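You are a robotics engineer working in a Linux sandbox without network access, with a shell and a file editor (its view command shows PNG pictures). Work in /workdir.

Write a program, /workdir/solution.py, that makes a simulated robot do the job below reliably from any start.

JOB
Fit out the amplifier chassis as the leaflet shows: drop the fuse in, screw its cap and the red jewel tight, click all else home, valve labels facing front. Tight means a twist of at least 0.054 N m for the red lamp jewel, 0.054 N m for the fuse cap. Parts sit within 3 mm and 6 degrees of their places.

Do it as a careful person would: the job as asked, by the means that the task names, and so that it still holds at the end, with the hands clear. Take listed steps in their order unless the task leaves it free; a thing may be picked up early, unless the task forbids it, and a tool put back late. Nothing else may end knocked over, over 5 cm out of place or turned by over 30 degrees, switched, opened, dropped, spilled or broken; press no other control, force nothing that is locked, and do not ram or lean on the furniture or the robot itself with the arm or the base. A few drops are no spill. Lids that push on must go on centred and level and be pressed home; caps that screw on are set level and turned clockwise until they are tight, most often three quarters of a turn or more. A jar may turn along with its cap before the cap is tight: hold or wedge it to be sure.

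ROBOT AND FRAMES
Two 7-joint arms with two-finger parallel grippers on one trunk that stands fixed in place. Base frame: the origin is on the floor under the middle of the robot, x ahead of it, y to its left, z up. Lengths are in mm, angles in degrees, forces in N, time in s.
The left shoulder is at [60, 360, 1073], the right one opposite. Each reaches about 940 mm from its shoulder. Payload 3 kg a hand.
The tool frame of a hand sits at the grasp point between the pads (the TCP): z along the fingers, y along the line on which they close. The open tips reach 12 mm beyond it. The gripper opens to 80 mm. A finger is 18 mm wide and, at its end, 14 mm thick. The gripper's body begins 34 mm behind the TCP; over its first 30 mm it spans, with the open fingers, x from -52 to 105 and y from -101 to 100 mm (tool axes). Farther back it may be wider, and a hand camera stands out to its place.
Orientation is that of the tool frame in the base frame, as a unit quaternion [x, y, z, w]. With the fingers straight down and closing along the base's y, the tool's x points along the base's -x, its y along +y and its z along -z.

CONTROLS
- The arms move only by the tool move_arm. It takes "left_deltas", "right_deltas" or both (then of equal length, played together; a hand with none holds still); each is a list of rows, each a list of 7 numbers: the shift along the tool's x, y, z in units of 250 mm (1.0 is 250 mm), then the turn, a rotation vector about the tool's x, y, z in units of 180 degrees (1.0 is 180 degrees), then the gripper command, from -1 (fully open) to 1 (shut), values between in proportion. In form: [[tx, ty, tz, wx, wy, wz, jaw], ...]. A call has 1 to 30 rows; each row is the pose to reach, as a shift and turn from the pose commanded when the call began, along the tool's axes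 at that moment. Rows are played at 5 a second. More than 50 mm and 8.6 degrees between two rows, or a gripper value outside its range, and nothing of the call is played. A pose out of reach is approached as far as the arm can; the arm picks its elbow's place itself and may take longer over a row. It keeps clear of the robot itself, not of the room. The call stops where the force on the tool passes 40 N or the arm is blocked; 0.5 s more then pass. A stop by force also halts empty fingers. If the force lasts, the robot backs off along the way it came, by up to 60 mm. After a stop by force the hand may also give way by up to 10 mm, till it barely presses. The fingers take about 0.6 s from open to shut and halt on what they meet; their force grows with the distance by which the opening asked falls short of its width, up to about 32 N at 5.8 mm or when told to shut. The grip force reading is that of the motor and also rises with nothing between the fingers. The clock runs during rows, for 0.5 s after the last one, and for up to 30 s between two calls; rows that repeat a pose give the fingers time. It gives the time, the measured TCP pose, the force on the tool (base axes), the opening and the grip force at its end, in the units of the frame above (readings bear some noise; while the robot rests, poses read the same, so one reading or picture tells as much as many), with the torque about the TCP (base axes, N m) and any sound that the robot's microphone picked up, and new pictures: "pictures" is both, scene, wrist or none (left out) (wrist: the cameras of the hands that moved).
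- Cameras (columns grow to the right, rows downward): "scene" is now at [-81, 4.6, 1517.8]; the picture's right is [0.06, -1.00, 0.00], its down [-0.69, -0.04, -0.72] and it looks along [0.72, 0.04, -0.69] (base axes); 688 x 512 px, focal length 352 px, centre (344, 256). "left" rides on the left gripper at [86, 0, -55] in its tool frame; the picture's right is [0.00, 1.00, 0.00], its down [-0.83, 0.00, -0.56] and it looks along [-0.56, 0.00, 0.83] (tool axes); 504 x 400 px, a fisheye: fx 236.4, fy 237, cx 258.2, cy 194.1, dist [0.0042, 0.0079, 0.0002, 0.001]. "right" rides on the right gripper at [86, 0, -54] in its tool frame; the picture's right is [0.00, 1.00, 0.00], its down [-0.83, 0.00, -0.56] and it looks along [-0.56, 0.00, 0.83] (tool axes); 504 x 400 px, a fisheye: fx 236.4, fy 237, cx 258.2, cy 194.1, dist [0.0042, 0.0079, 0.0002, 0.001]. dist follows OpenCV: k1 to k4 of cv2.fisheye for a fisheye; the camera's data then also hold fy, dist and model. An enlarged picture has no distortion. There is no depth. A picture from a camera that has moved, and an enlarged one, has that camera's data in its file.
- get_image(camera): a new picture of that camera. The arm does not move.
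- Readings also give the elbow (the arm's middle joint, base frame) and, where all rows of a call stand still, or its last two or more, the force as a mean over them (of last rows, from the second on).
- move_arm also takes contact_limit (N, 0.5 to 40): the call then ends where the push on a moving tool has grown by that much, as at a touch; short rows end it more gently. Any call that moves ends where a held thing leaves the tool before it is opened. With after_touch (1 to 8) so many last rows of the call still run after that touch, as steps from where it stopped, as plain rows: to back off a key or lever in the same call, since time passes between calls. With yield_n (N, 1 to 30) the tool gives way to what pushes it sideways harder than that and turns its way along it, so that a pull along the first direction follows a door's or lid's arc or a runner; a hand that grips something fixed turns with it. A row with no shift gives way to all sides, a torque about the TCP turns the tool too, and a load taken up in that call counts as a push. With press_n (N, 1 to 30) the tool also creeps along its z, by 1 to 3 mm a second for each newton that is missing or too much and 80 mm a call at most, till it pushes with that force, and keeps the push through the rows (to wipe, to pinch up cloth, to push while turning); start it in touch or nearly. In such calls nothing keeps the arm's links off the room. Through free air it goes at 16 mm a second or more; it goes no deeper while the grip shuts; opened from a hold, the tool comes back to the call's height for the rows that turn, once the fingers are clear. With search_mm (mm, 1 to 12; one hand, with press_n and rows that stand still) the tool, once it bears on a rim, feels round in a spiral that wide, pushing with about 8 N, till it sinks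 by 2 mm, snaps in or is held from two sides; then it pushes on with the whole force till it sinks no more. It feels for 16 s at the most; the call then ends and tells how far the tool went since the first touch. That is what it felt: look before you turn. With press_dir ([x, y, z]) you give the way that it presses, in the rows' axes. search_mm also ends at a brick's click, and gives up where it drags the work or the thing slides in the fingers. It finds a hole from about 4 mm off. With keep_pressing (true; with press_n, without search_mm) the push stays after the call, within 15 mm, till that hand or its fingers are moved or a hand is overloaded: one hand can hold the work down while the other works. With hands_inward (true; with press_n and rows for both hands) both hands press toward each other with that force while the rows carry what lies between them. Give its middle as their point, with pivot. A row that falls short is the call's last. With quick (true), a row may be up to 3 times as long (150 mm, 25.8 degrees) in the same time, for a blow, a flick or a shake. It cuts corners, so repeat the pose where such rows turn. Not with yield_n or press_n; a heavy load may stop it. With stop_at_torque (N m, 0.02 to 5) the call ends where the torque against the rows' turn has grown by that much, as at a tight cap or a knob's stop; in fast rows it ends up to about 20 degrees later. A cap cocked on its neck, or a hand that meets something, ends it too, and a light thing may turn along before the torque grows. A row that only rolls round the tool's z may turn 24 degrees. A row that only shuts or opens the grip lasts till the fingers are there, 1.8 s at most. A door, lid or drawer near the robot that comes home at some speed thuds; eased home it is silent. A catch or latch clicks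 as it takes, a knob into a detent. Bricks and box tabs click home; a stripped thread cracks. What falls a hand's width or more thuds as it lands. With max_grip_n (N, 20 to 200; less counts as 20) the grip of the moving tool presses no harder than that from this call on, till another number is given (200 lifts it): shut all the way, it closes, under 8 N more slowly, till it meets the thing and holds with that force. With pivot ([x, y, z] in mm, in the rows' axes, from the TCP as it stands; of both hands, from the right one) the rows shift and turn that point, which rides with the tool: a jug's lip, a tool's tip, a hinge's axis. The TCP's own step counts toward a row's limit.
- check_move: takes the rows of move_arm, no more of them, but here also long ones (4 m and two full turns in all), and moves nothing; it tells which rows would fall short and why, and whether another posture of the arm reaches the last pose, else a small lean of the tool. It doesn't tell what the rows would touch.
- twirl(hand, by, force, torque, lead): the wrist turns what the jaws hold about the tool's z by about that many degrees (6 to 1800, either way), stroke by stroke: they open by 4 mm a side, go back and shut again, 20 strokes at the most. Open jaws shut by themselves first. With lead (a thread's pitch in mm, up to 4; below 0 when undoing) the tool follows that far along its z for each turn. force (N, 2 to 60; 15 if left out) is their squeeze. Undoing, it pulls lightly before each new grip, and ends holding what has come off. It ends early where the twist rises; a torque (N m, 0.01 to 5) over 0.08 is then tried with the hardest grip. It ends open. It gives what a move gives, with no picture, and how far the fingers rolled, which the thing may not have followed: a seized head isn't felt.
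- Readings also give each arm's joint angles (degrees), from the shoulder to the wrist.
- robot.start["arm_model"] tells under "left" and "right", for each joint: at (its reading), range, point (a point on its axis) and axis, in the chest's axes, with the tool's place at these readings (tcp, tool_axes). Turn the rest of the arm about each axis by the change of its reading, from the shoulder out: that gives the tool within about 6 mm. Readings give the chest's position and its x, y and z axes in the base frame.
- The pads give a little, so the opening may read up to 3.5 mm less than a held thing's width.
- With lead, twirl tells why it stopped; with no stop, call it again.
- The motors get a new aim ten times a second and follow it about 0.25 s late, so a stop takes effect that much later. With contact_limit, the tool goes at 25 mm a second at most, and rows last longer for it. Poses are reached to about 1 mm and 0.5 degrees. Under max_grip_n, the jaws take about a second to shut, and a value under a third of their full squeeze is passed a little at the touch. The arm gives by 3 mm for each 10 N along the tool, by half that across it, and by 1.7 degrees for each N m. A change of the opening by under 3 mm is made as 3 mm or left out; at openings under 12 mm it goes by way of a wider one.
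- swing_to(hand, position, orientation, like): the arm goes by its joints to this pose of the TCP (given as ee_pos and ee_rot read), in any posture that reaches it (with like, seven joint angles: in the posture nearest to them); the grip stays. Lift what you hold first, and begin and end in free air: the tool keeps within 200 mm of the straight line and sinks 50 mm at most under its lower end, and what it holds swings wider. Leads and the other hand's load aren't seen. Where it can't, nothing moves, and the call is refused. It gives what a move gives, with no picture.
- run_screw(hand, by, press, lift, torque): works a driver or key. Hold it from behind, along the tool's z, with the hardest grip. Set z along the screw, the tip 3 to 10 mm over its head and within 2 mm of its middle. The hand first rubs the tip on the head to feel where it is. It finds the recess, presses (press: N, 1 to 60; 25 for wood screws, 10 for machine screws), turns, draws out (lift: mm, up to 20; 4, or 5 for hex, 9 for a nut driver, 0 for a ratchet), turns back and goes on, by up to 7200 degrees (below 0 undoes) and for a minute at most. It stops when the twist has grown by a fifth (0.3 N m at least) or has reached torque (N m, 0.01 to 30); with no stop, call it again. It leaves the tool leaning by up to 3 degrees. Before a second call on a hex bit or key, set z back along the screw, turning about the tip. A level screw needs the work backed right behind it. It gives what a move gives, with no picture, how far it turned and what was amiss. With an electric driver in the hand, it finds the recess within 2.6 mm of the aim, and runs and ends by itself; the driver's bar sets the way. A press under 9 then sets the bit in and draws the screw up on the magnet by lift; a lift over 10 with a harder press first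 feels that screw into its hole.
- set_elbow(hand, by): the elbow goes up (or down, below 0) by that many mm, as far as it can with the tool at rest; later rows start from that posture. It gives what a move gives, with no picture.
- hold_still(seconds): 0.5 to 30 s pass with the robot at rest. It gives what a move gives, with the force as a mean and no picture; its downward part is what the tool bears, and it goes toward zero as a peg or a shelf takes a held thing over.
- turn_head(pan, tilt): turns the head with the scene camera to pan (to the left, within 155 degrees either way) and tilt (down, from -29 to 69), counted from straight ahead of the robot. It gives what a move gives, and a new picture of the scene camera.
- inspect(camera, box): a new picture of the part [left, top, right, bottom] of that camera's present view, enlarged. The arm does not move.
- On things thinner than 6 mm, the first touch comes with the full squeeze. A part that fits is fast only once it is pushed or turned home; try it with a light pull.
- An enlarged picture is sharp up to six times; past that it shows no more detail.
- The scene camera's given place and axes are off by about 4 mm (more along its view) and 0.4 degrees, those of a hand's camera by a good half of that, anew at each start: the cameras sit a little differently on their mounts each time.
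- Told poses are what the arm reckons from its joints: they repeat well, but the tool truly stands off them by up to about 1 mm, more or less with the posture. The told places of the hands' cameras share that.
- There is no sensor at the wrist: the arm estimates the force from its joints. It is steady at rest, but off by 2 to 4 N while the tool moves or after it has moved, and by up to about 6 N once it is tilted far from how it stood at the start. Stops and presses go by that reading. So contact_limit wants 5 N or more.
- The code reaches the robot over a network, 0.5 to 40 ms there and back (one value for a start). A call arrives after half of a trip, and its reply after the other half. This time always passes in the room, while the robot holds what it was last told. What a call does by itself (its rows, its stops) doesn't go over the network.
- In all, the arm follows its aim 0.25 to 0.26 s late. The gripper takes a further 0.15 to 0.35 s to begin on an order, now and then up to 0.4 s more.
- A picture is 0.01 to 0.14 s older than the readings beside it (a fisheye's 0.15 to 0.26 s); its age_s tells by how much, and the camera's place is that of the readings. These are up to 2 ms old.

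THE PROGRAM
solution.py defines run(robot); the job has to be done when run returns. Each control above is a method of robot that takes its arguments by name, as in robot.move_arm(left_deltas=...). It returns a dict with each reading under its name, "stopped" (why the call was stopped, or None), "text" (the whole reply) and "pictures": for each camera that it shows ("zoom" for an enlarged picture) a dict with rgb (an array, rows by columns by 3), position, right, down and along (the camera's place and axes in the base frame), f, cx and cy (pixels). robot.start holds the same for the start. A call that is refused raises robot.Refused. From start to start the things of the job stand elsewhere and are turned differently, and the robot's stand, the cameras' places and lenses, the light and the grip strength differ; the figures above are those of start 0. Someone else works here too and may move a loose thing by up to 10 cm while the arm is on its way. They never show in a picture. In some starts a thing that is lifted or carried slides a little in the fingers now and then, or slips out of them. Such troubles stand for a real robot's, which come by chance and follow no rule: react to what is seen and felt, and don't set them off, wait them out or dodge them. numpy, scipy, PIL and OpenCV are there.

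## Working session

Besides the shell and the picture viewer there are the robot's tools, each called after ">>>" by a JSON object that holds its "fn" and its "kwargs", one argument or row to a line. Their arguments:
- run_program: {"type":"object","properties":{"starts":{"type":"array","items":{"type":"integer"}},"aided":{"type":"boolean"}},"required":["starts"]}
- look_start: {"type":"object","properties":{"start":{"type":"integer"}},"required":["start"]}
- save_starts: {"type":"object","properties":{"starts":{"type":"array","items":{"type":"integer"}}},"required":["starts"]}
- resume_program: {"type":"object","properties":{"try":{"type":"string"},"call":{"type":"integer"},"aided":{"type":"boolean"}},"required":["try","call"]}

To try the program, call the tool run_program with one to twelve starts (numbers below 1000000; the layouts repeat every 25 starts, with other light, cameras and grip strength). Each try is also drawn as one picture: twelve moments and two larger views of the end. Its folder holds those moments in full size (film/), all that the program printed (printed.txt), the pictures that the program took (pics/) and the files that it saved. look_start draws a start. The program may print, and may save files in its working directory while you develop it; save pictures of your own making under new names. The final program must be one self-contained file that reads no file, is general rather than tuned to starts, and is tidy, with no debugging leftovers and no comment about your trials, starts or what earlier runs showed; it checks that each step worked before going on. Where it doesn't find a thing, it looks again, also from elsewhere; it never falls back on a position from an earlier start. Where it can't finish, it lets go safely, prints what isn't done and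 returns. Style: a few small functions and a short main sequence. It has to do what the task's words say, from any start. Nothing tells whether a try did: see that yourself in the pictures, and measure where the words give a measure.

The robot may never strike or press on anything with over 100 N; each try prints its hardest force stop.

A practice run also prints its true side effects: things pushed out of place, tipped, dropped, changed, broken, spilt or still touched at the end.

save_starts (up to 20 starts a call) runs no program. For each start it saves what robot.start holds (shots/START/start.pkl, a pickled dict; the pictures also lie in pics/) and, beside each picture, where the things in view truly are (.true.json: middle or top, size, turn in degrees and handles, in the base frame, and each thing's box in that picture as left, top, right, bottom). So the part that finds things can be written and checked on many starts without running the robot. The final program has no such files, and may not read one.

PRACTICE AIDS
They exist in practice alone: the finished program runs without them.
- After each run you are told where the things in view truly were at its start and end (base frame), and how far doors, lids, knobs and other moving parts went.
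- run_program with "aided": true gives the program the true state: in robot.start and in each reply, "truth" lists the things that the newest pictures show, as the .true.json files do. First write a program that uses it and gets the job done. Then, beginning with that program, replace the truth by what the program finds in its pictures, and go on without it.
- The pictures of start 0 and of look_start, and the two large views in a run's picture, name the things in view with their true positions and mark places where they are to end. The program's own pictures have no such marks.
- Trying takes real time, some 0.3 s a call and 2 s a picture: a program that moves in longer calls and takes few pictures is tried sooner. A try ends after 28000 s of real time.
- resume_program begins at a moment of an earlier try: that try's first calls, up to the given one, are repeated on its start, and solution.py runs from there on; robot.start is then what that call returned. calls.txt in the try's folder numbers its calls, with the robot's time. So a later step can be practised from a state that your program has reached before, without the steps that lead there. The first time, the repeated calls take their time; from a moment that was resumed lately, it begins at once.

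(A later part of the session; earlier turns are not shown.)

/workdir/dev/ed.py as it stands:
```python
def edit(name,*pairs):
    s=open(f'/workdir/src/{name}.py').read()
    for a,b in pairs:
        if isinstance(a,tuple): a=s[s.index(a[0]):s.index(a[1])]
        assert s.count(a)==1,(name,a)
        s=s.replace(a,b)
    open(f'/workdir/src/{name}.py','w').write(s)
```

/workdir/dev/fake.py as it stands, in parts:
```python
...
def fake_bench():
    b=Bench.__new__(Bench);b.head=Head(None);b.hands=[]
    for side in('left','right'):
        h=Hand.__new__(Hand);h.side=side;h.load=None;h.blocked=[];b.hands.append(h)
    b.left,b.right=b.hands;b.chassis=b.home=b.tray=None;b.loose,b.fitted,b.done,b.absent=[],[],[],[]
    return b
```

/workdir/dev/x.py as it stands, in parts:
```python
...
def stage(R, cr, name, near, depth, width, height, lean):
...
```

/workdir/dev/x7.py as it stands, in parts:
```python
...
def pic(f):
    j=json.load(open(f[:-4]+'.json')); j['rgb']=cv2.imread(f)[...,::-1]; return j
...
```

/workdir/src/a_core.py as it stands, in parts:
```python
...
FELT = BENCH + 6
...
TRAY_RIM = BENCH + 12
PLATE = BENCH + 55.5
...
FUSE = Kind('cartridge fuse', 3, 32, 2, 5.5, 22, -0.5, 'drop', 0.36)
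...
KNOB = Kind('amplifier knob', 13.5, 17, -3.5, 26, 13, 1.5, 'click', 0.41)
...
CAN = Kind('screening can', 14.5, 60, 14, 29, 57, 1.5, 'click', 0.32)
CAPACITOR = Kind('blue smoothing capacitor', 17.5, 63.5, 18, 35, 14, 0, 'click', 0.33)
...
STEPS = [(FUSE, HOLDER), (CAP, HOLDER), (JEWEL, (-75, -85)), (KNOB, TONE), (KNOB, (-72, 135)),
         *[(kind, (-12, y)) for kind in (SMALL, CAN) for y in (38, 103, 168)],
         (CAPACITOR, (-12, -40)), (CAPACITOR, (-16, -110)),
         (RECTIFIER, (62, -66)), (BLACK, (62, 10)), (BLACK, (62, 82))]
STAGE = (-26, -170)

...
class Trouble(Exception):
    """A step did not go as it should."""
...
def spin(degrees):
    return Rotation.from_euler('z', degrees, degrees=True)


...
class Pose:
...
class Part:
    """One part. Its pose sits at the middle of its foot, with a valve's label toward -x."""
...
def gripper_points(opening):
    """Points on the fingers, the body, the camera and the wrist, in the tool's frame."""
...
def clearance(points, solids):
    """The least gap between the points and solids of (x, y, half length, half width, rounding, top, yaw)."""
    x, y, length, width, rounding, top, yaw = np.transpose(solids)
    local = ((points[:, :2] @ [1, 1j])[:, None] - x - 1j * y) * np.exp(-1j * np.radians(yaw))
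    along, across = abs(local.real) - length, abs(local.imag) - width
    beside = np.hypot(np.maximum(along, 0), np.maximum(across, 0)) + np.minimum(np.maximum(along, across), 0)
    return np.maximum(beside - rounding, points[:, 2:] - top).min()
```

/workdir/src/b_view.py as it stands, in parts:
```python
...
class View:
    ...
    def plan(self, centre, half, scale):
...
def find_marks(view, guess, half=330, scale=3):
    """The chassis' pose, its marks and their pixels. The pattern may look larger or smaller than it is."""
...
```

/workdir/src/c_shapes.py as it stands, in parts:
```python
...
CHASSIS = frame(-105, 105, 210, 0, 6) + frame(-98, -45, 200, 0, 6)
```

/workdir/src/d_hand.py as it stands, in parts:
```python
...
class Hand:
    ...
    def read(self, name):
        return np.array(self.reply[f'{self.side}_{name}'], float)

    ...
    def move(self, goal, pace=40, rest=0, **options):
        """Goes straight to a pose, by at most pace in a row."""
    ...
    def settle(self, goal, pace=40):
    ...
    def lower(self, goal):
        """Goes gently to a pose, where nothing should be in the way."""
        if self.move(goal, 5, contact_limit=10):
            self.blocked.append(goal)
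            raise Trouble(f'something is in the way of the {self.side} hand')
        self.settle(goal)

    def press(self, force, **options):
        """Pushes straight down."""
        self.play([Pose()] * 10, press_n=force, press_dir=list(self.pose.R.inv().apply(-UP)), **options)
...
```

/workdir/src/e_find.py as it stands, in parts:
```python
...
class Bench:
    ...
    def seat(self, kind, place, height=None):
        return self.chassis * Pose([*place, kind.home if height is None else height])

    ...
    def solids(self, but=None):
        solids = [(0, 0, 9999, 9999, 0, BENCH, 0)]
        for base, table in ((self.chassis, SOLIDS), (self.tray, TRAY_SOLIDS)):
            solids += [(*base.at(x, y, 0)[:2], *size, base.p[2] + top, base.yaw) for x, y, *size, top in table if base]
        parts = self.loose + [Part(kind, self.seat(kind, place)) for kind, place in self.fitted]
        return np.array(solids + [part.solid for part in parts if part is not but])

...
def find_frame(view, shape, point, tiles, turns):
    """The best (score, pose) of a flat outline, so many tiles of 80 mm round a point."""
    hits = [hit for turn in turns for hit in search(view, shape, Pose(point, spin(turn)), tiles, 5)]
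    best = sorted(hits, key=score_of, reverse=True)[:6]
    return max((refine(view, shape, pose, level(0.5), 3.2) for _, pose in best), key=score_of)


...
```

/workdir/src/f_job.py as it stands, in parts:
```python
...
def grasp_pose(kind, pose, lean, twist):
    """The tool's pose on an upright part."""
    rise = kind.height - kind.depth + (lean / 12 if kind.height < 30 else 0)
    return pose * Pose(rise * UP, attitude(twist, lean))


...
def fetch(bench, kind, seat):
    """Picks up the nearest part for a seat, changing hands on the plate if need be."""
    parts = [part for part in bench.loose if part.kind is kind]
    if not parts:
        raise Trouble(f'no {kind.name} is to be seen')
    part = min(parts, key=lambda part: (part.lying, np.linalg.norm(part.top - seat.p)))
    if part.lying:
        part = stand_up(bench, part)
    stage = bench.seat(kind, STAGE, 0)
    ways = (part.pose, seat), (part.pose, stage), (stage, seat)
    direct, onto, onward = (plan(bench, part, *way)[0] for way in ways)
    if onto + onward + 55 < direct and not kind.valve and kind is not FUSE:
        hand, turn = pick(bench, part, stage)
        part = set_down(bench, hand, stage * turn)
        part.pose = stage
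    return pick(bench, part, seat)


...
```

View /workdir/dev/a.png

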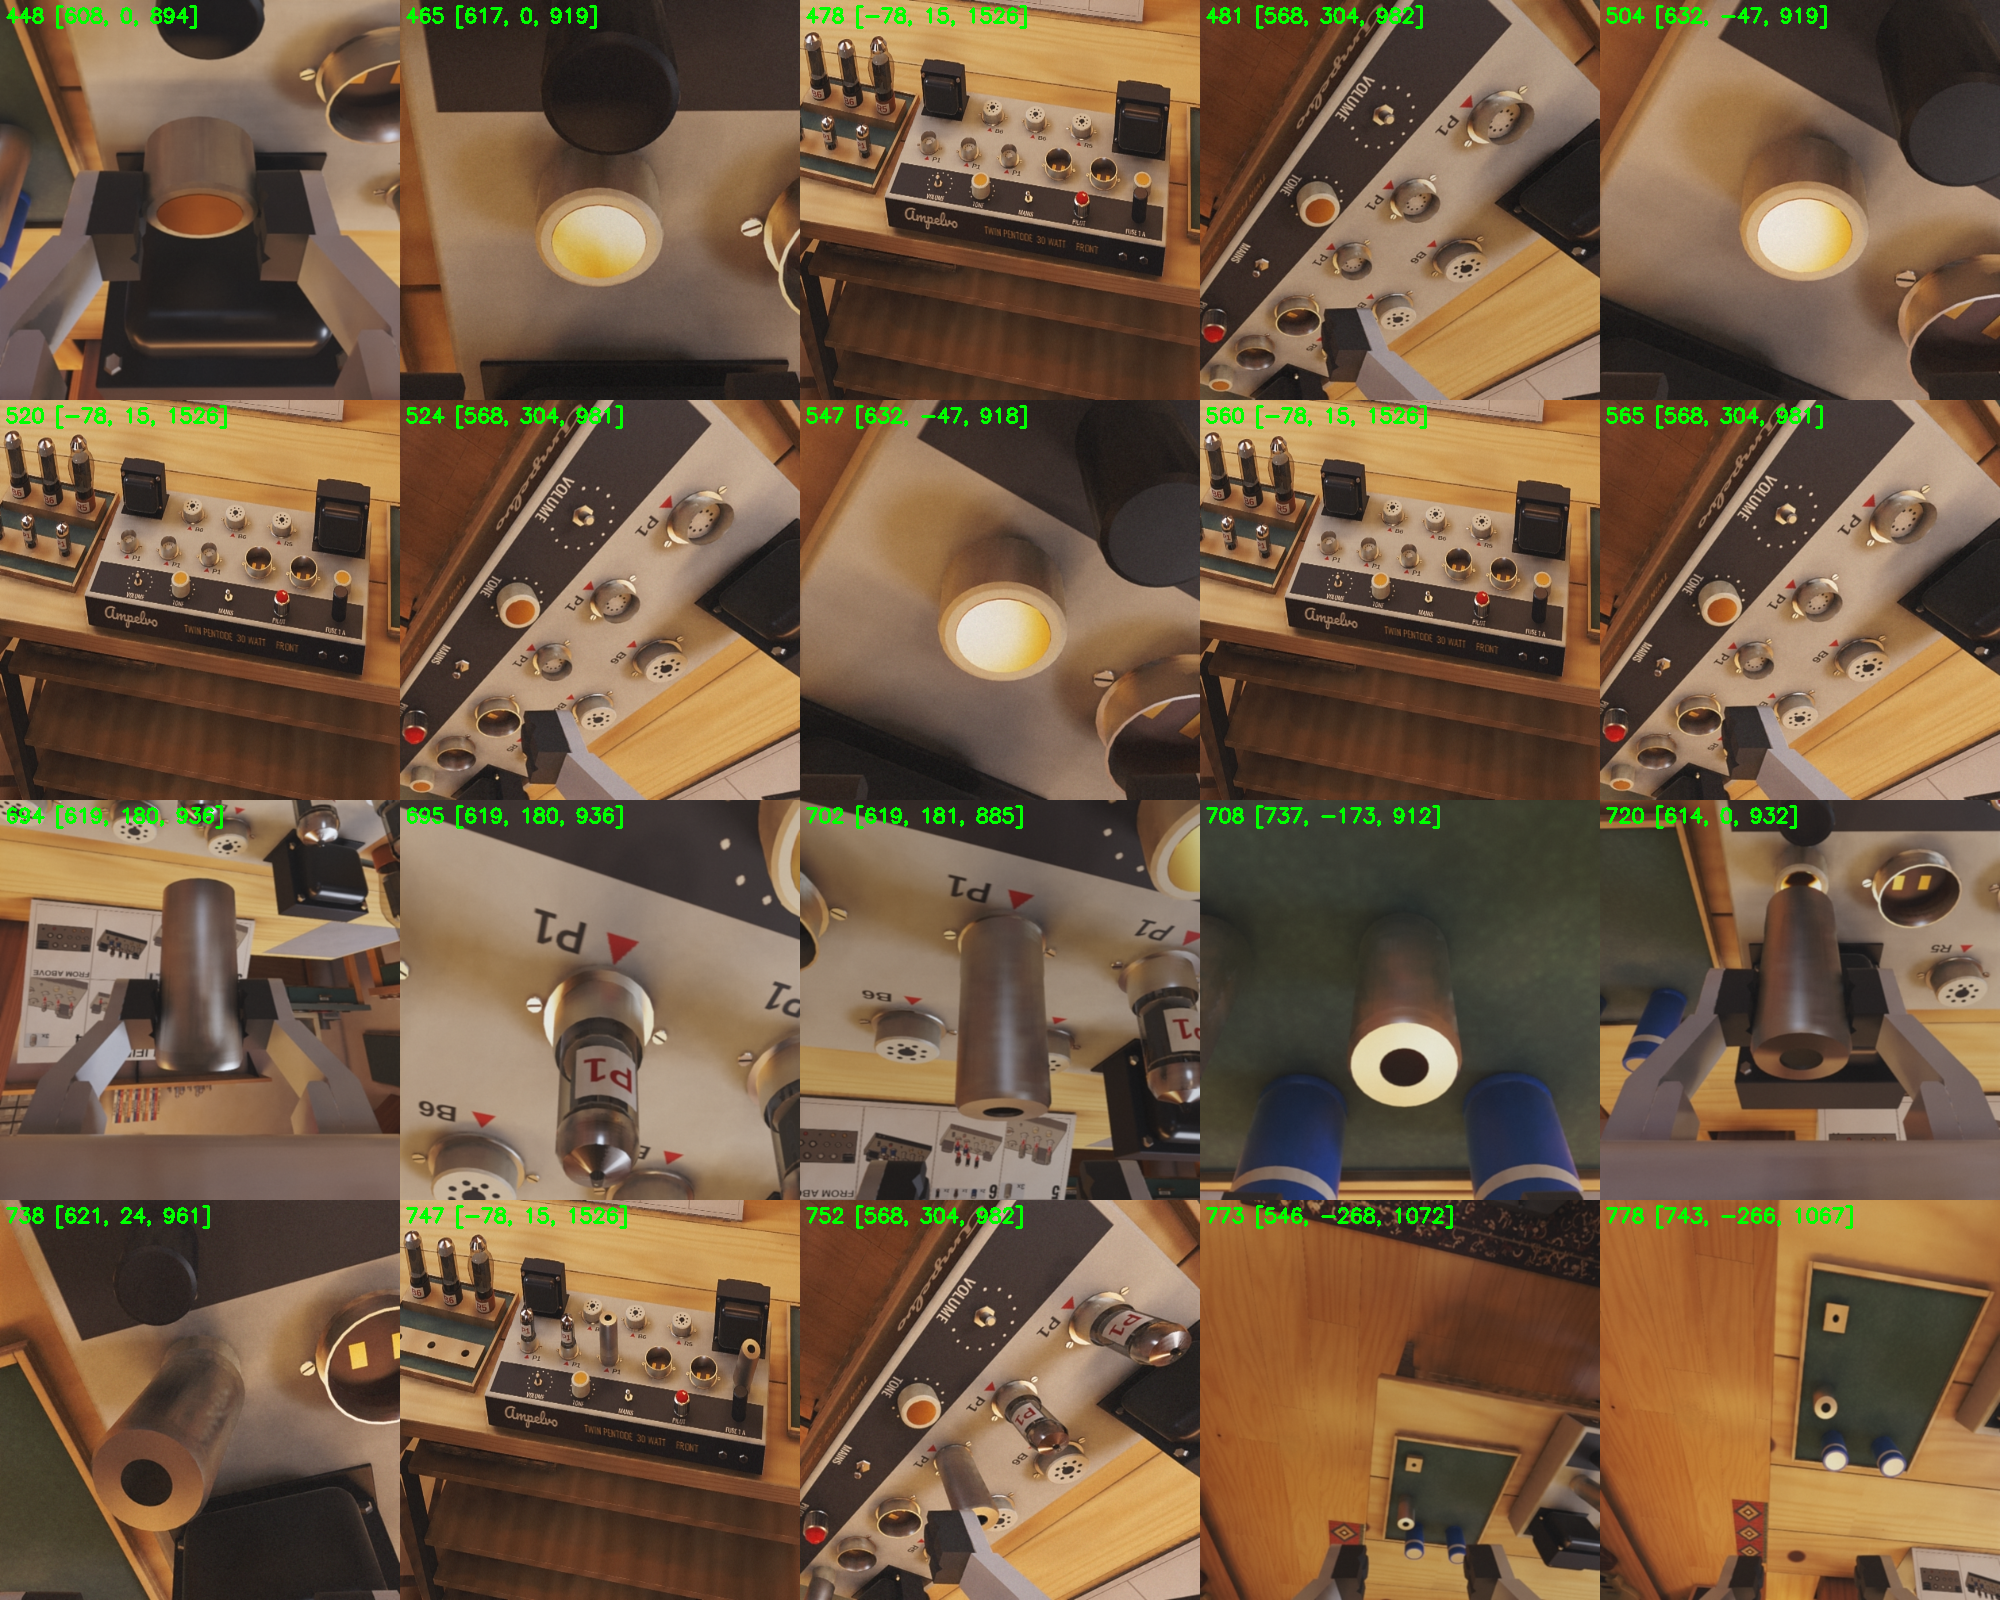

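```bash
cd /workdir && export OMP_NUM_THREADS=1 && cat > /tmp/e2.py <<'E'
exec(open('dev/ed.py').read())
edit('d_hand',
("""        if self.move(goal, 5, contact_limit=10):
            self.blocked.append(goal)
            raise Trouble(f'something is in the way of the {self.side} hand')
        self.settle(goal)
""","""        self.blocked.append(goal)
        if self.move(goal, 5, contact_limit=10):
            raise Trouble(f'something is in the way of the {self.side} hand')
        self.settle(goal)
        self.blocked.pop()
"""))
edit('f_job',
("""    if onto + onward + 55 < direct and not kind.valve and kind is not FUSE:
""","""    vacant = all(other is part or np.linalg.norm(other.middle - stage.p) > 55 for other in bench.loose)
    if vacant and onto + onward + 55 < direct and not kind.valve and kind is not FUSE:
"""))
edit('a_core',("STAGE = (-26, -170)","STAGE = (-30, -170)  # a bare spot on the plate where parts change hands"))
E
python3 /tmp/e2.py; cat > dev/z4.py <<'E'
exec(open('/workdir/dev/x7.py').read().split('for run in')[0])
d='runs/051_start417/pics/'
b=fake_bench(); b.chassis=b.home=find_marks(View(pic(d+'481_zoom.png')),Pose([730,170,PLATE]))[0]; print(b.chassis.p,b.chassis.yaw)
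b.tray=Pose([812,-173,TRAY_RIM],spin(1))
for S in (-26,-30):
  for kind,n,at,place in ((KNOB,4,[772,-151,FELT],(-72,135)),(CAN,10,[821,-237,FELT],(-12,168)),(CAPACITOR,11,[887,-212,FELT],(-12,-40))):
    b.fitted=STEPS[:n]; part=Part(kind,Pose(at)); b.loose=[part]; stage=b.seat(kind,(S,-170),0); seat=b.seat(kind,place)
    out=[]
    for k,way in enumerate(((part.pose,seat),(part.pose,stage),(stage,seat))):
        c,h,l,f,la=plan(b,part,*way); g=''
        if k: g=round(clearance(grasp_pose(kind,stage,l,la if k==1 else f).at(gripper_points(kind.width+14)),b.solids(part)),1)
        out.append((round(c,1),h.side,l,f,la,g))
    print(S,kind.name,out)
new=find_marks; exec(open('old/src_v8b/b_view.py').read()); oldf=find_marks
for run in ('400','405','410','417','420','423'):
    Z=sorted(glob.glob(f'runs/051_start{run}/pics/*_zoom.png'),key=lambda f:int(os.path.basename(f).split('_')[0]))
    g=find_frame(View(pic(Z[0])),CHASSIS,[860,180,PLATE],(2,1),(0,))[1]; row=[]
    for f in Z[1:4]+Z[-2:]:
        v=View(pic(f)); o,n=oldf(v,g),new(v,g)
        row.append((o and len(o[1]),n and len(n[1]),o and n and round(float(np.linalg.norm(o[0].p-n[0].p)),2)))
    print(run,row)
E
timeout 200 python3 dev/z4.py
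```

```text
[731.6 166.7 795.5] -0.39988526066506425
-26 amplifier knob [(np.float64(inf), 'left', 0, -80, -80, ''), (np.float64(4.4), 'right', 0, 0, 0, np.float64(5.5)), (np.float64(3.0), 'left', 0, 0, 0, np.float64(5.5))]
-26 screening can [(np.float64(inf), 'left', 0, -80, -80, ''), (np.float64(0.0), 'right', 0, 0, 0, np.float64(9.0)), (np.float64(0.0), 'left', 0, 0, 0, np.float64(9.0))]
-26 blue smoothing capacitor [(np.float64(48.0), 'right', 24, 0, 0, ''), (np.float64(48.0), 'right', 24, 0, 0, np.float64(16.9)), (np.float64(0.0), 'left', 0, 0, 0, np.float64(8.5))]
-30 amplifier knob [(np.float64(inf), 'left', 0, -80, -80, ''), (np.float64(3.1), 'right', 0, 0, -16, np.float64(7.0)), (np.float64(1.6), 'left', 0, -16, 0, np.float64(7.0))]
-30 screening can [(np.float64(inf), 'left', 0, -80, -80, ''), (np.float64(0.0), 'right', 0, 0, 0, np.float64(10.0)), (np.float64(0.0), 'left', 0, 0, 0, np.float64(10.0))]
-30 blue smoothing capacitor [(np.float64(48.0), 'right', 24, 0, 0, ''), (np.float64(48.0), 'right', 24, 0, 0, np.float64(16.9)), (np.float64(0.0), 'left', 0, 0, 0, np.float64(10.0))]
400 [(28, 28, 0.0), (28, 28, 0.0), (27, 27, 0.0), (16, 16, 0.0), (17, 17, 0.0)]
405 [(26, 27, 0.06), (27, 27, 0.0), (27, 27, 0.0), (16, 16, 0.0), (17, 17, 0.0)]
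410 [(26, 28, 0.14), (25, 27, 0.12), (26, 27, 0.06), (16, 16, 0.0), (17, 17, 0.0)]
417 [(28, 28, 0.0), (27, 27, 0.0), (27, 27, 0.0), (21, 21, 0.0), (20, 20, 0.0)]
420 [(15, 28, 0.36), (16, 28, 0.33), (15, 27, 0.26), (11, 15, 0.11), (12, 17, 0.11)]
423 [(23, 28, 0.37), (17, 27, 0.34), (23, 27, 0.27), (14, 17, 0.97), (13, 15, 0.13)]
```

```bash
cd /workdir && export OMP_NUM_THREADS=1 && sed -i 's/^STAGE = (-30, -170)/STAGE = (-31, -174)/' src/a_core.py && sed -e 's/for S in (-26,-30)/for S in (-31,)/; s/(S,-170)/(S,-174)/' dev/z4.py | sed '/^new=/,$d' > dev/z5.py && python3 dev/z5.py && python3 dev/final.py && python3 -c "import solution" && diff old/final_v3.py solution.py; cp solution.py old/final_v4.py; cp -r src old/src_v9; md5sum solution.py
```

```text
[731.6 166.7 795.5] -0.39988526066506425
-31 amplifier knob [(np.float64(inf), 'left', 0, -80, -80, ''), (np.float64(1.5), 'right', 0, 0, 0, np.float64(8.5)), (np.float64(0.0), 'left', 0, 0, 0, np.float64(8.5))]
-31 screening can [(np.float64(inf), 'left', 0, -80, -80, ''), (np.float64(0.0), 'right', 0, 0, 0, np.float64(11.0)), (np.float64(0.0), 'left', 0, 0, 0, np.float64(11.0))]
-31 blue smoothing capacitor [(np.float64(48.0), 'right', 24, 0, 0, ''), (np.float64(48.0), 'right', 24, 0, 0, np.float64(16.9)), (np.float64(0.0), 'left', 0, 0, 0, np.float64(11.0))]
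never used []
undefined set()
1291 lines
57c57
< STAGE = (-26, -170)
---
> STAGE = (-31, -174)  # a bare spot on the plate where parts change hands
256a257
>     """The chassis' pose, its marks and their pixels. The pattern may look larger or smaller than it is."""
280,281c281
<                     if abs(abs(turn) - 1) < 0.04 and abs(np.angle(turn / facing)) < 0.7:
<                         turn /= abs(turn)
---
>                     if abs(abs(turn) - 1) < 0.1 and abs(np.angle(turn / facing)) < 0.7:
288,289c288,289
<         turn = np.exp(1j * np.angle(np.vdot(model[index] - model[index].mean(), points - points.mean())))
<         shift = points.mean() - turn * model[index].mean()
---
>         arms = model[index] - model[index].mean()
>         turn = np.vdot(arms, points) / np.vdot(arms, arms)
291c291,292
<             pairs = match(shift, turn, within)
---
>             pairs = match(points.mean() - turn * model[index].mean(), turn, within)
>     shift = points.mean() - turn / abs(turn) * model[index].mean()
552a554
>         self.blocked.append(goal)
554d555
<             self.blocked.append(goal)
556a558
>         self.blocked.pop()
730c732
<         if found:
---
>         if found and abs(found[0].p[1] - bench.chassis.p[1]) < 30:
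967c969
<     if abs(best[:3]).max() > 12 or abs(best[3:6]).max() > 1:
---
>     if abs(best[:3]).max() > 16 or abs(best[3:6]).max() > 1.2:
1133c1135,1136
<     if onto + onward + 55 < direct and not kind.valve and kind is not FUSE:
---
>     vacant = all(other is part or np.linalg.norm(other.middle - stage.p) > 55 for other in bench.loose)
>     if vacant and onto + onward + 55 < direct and not kind.valve and kind is not FUSE:
983cfc43da3e8565a4318b218c109acb  solution.py
```

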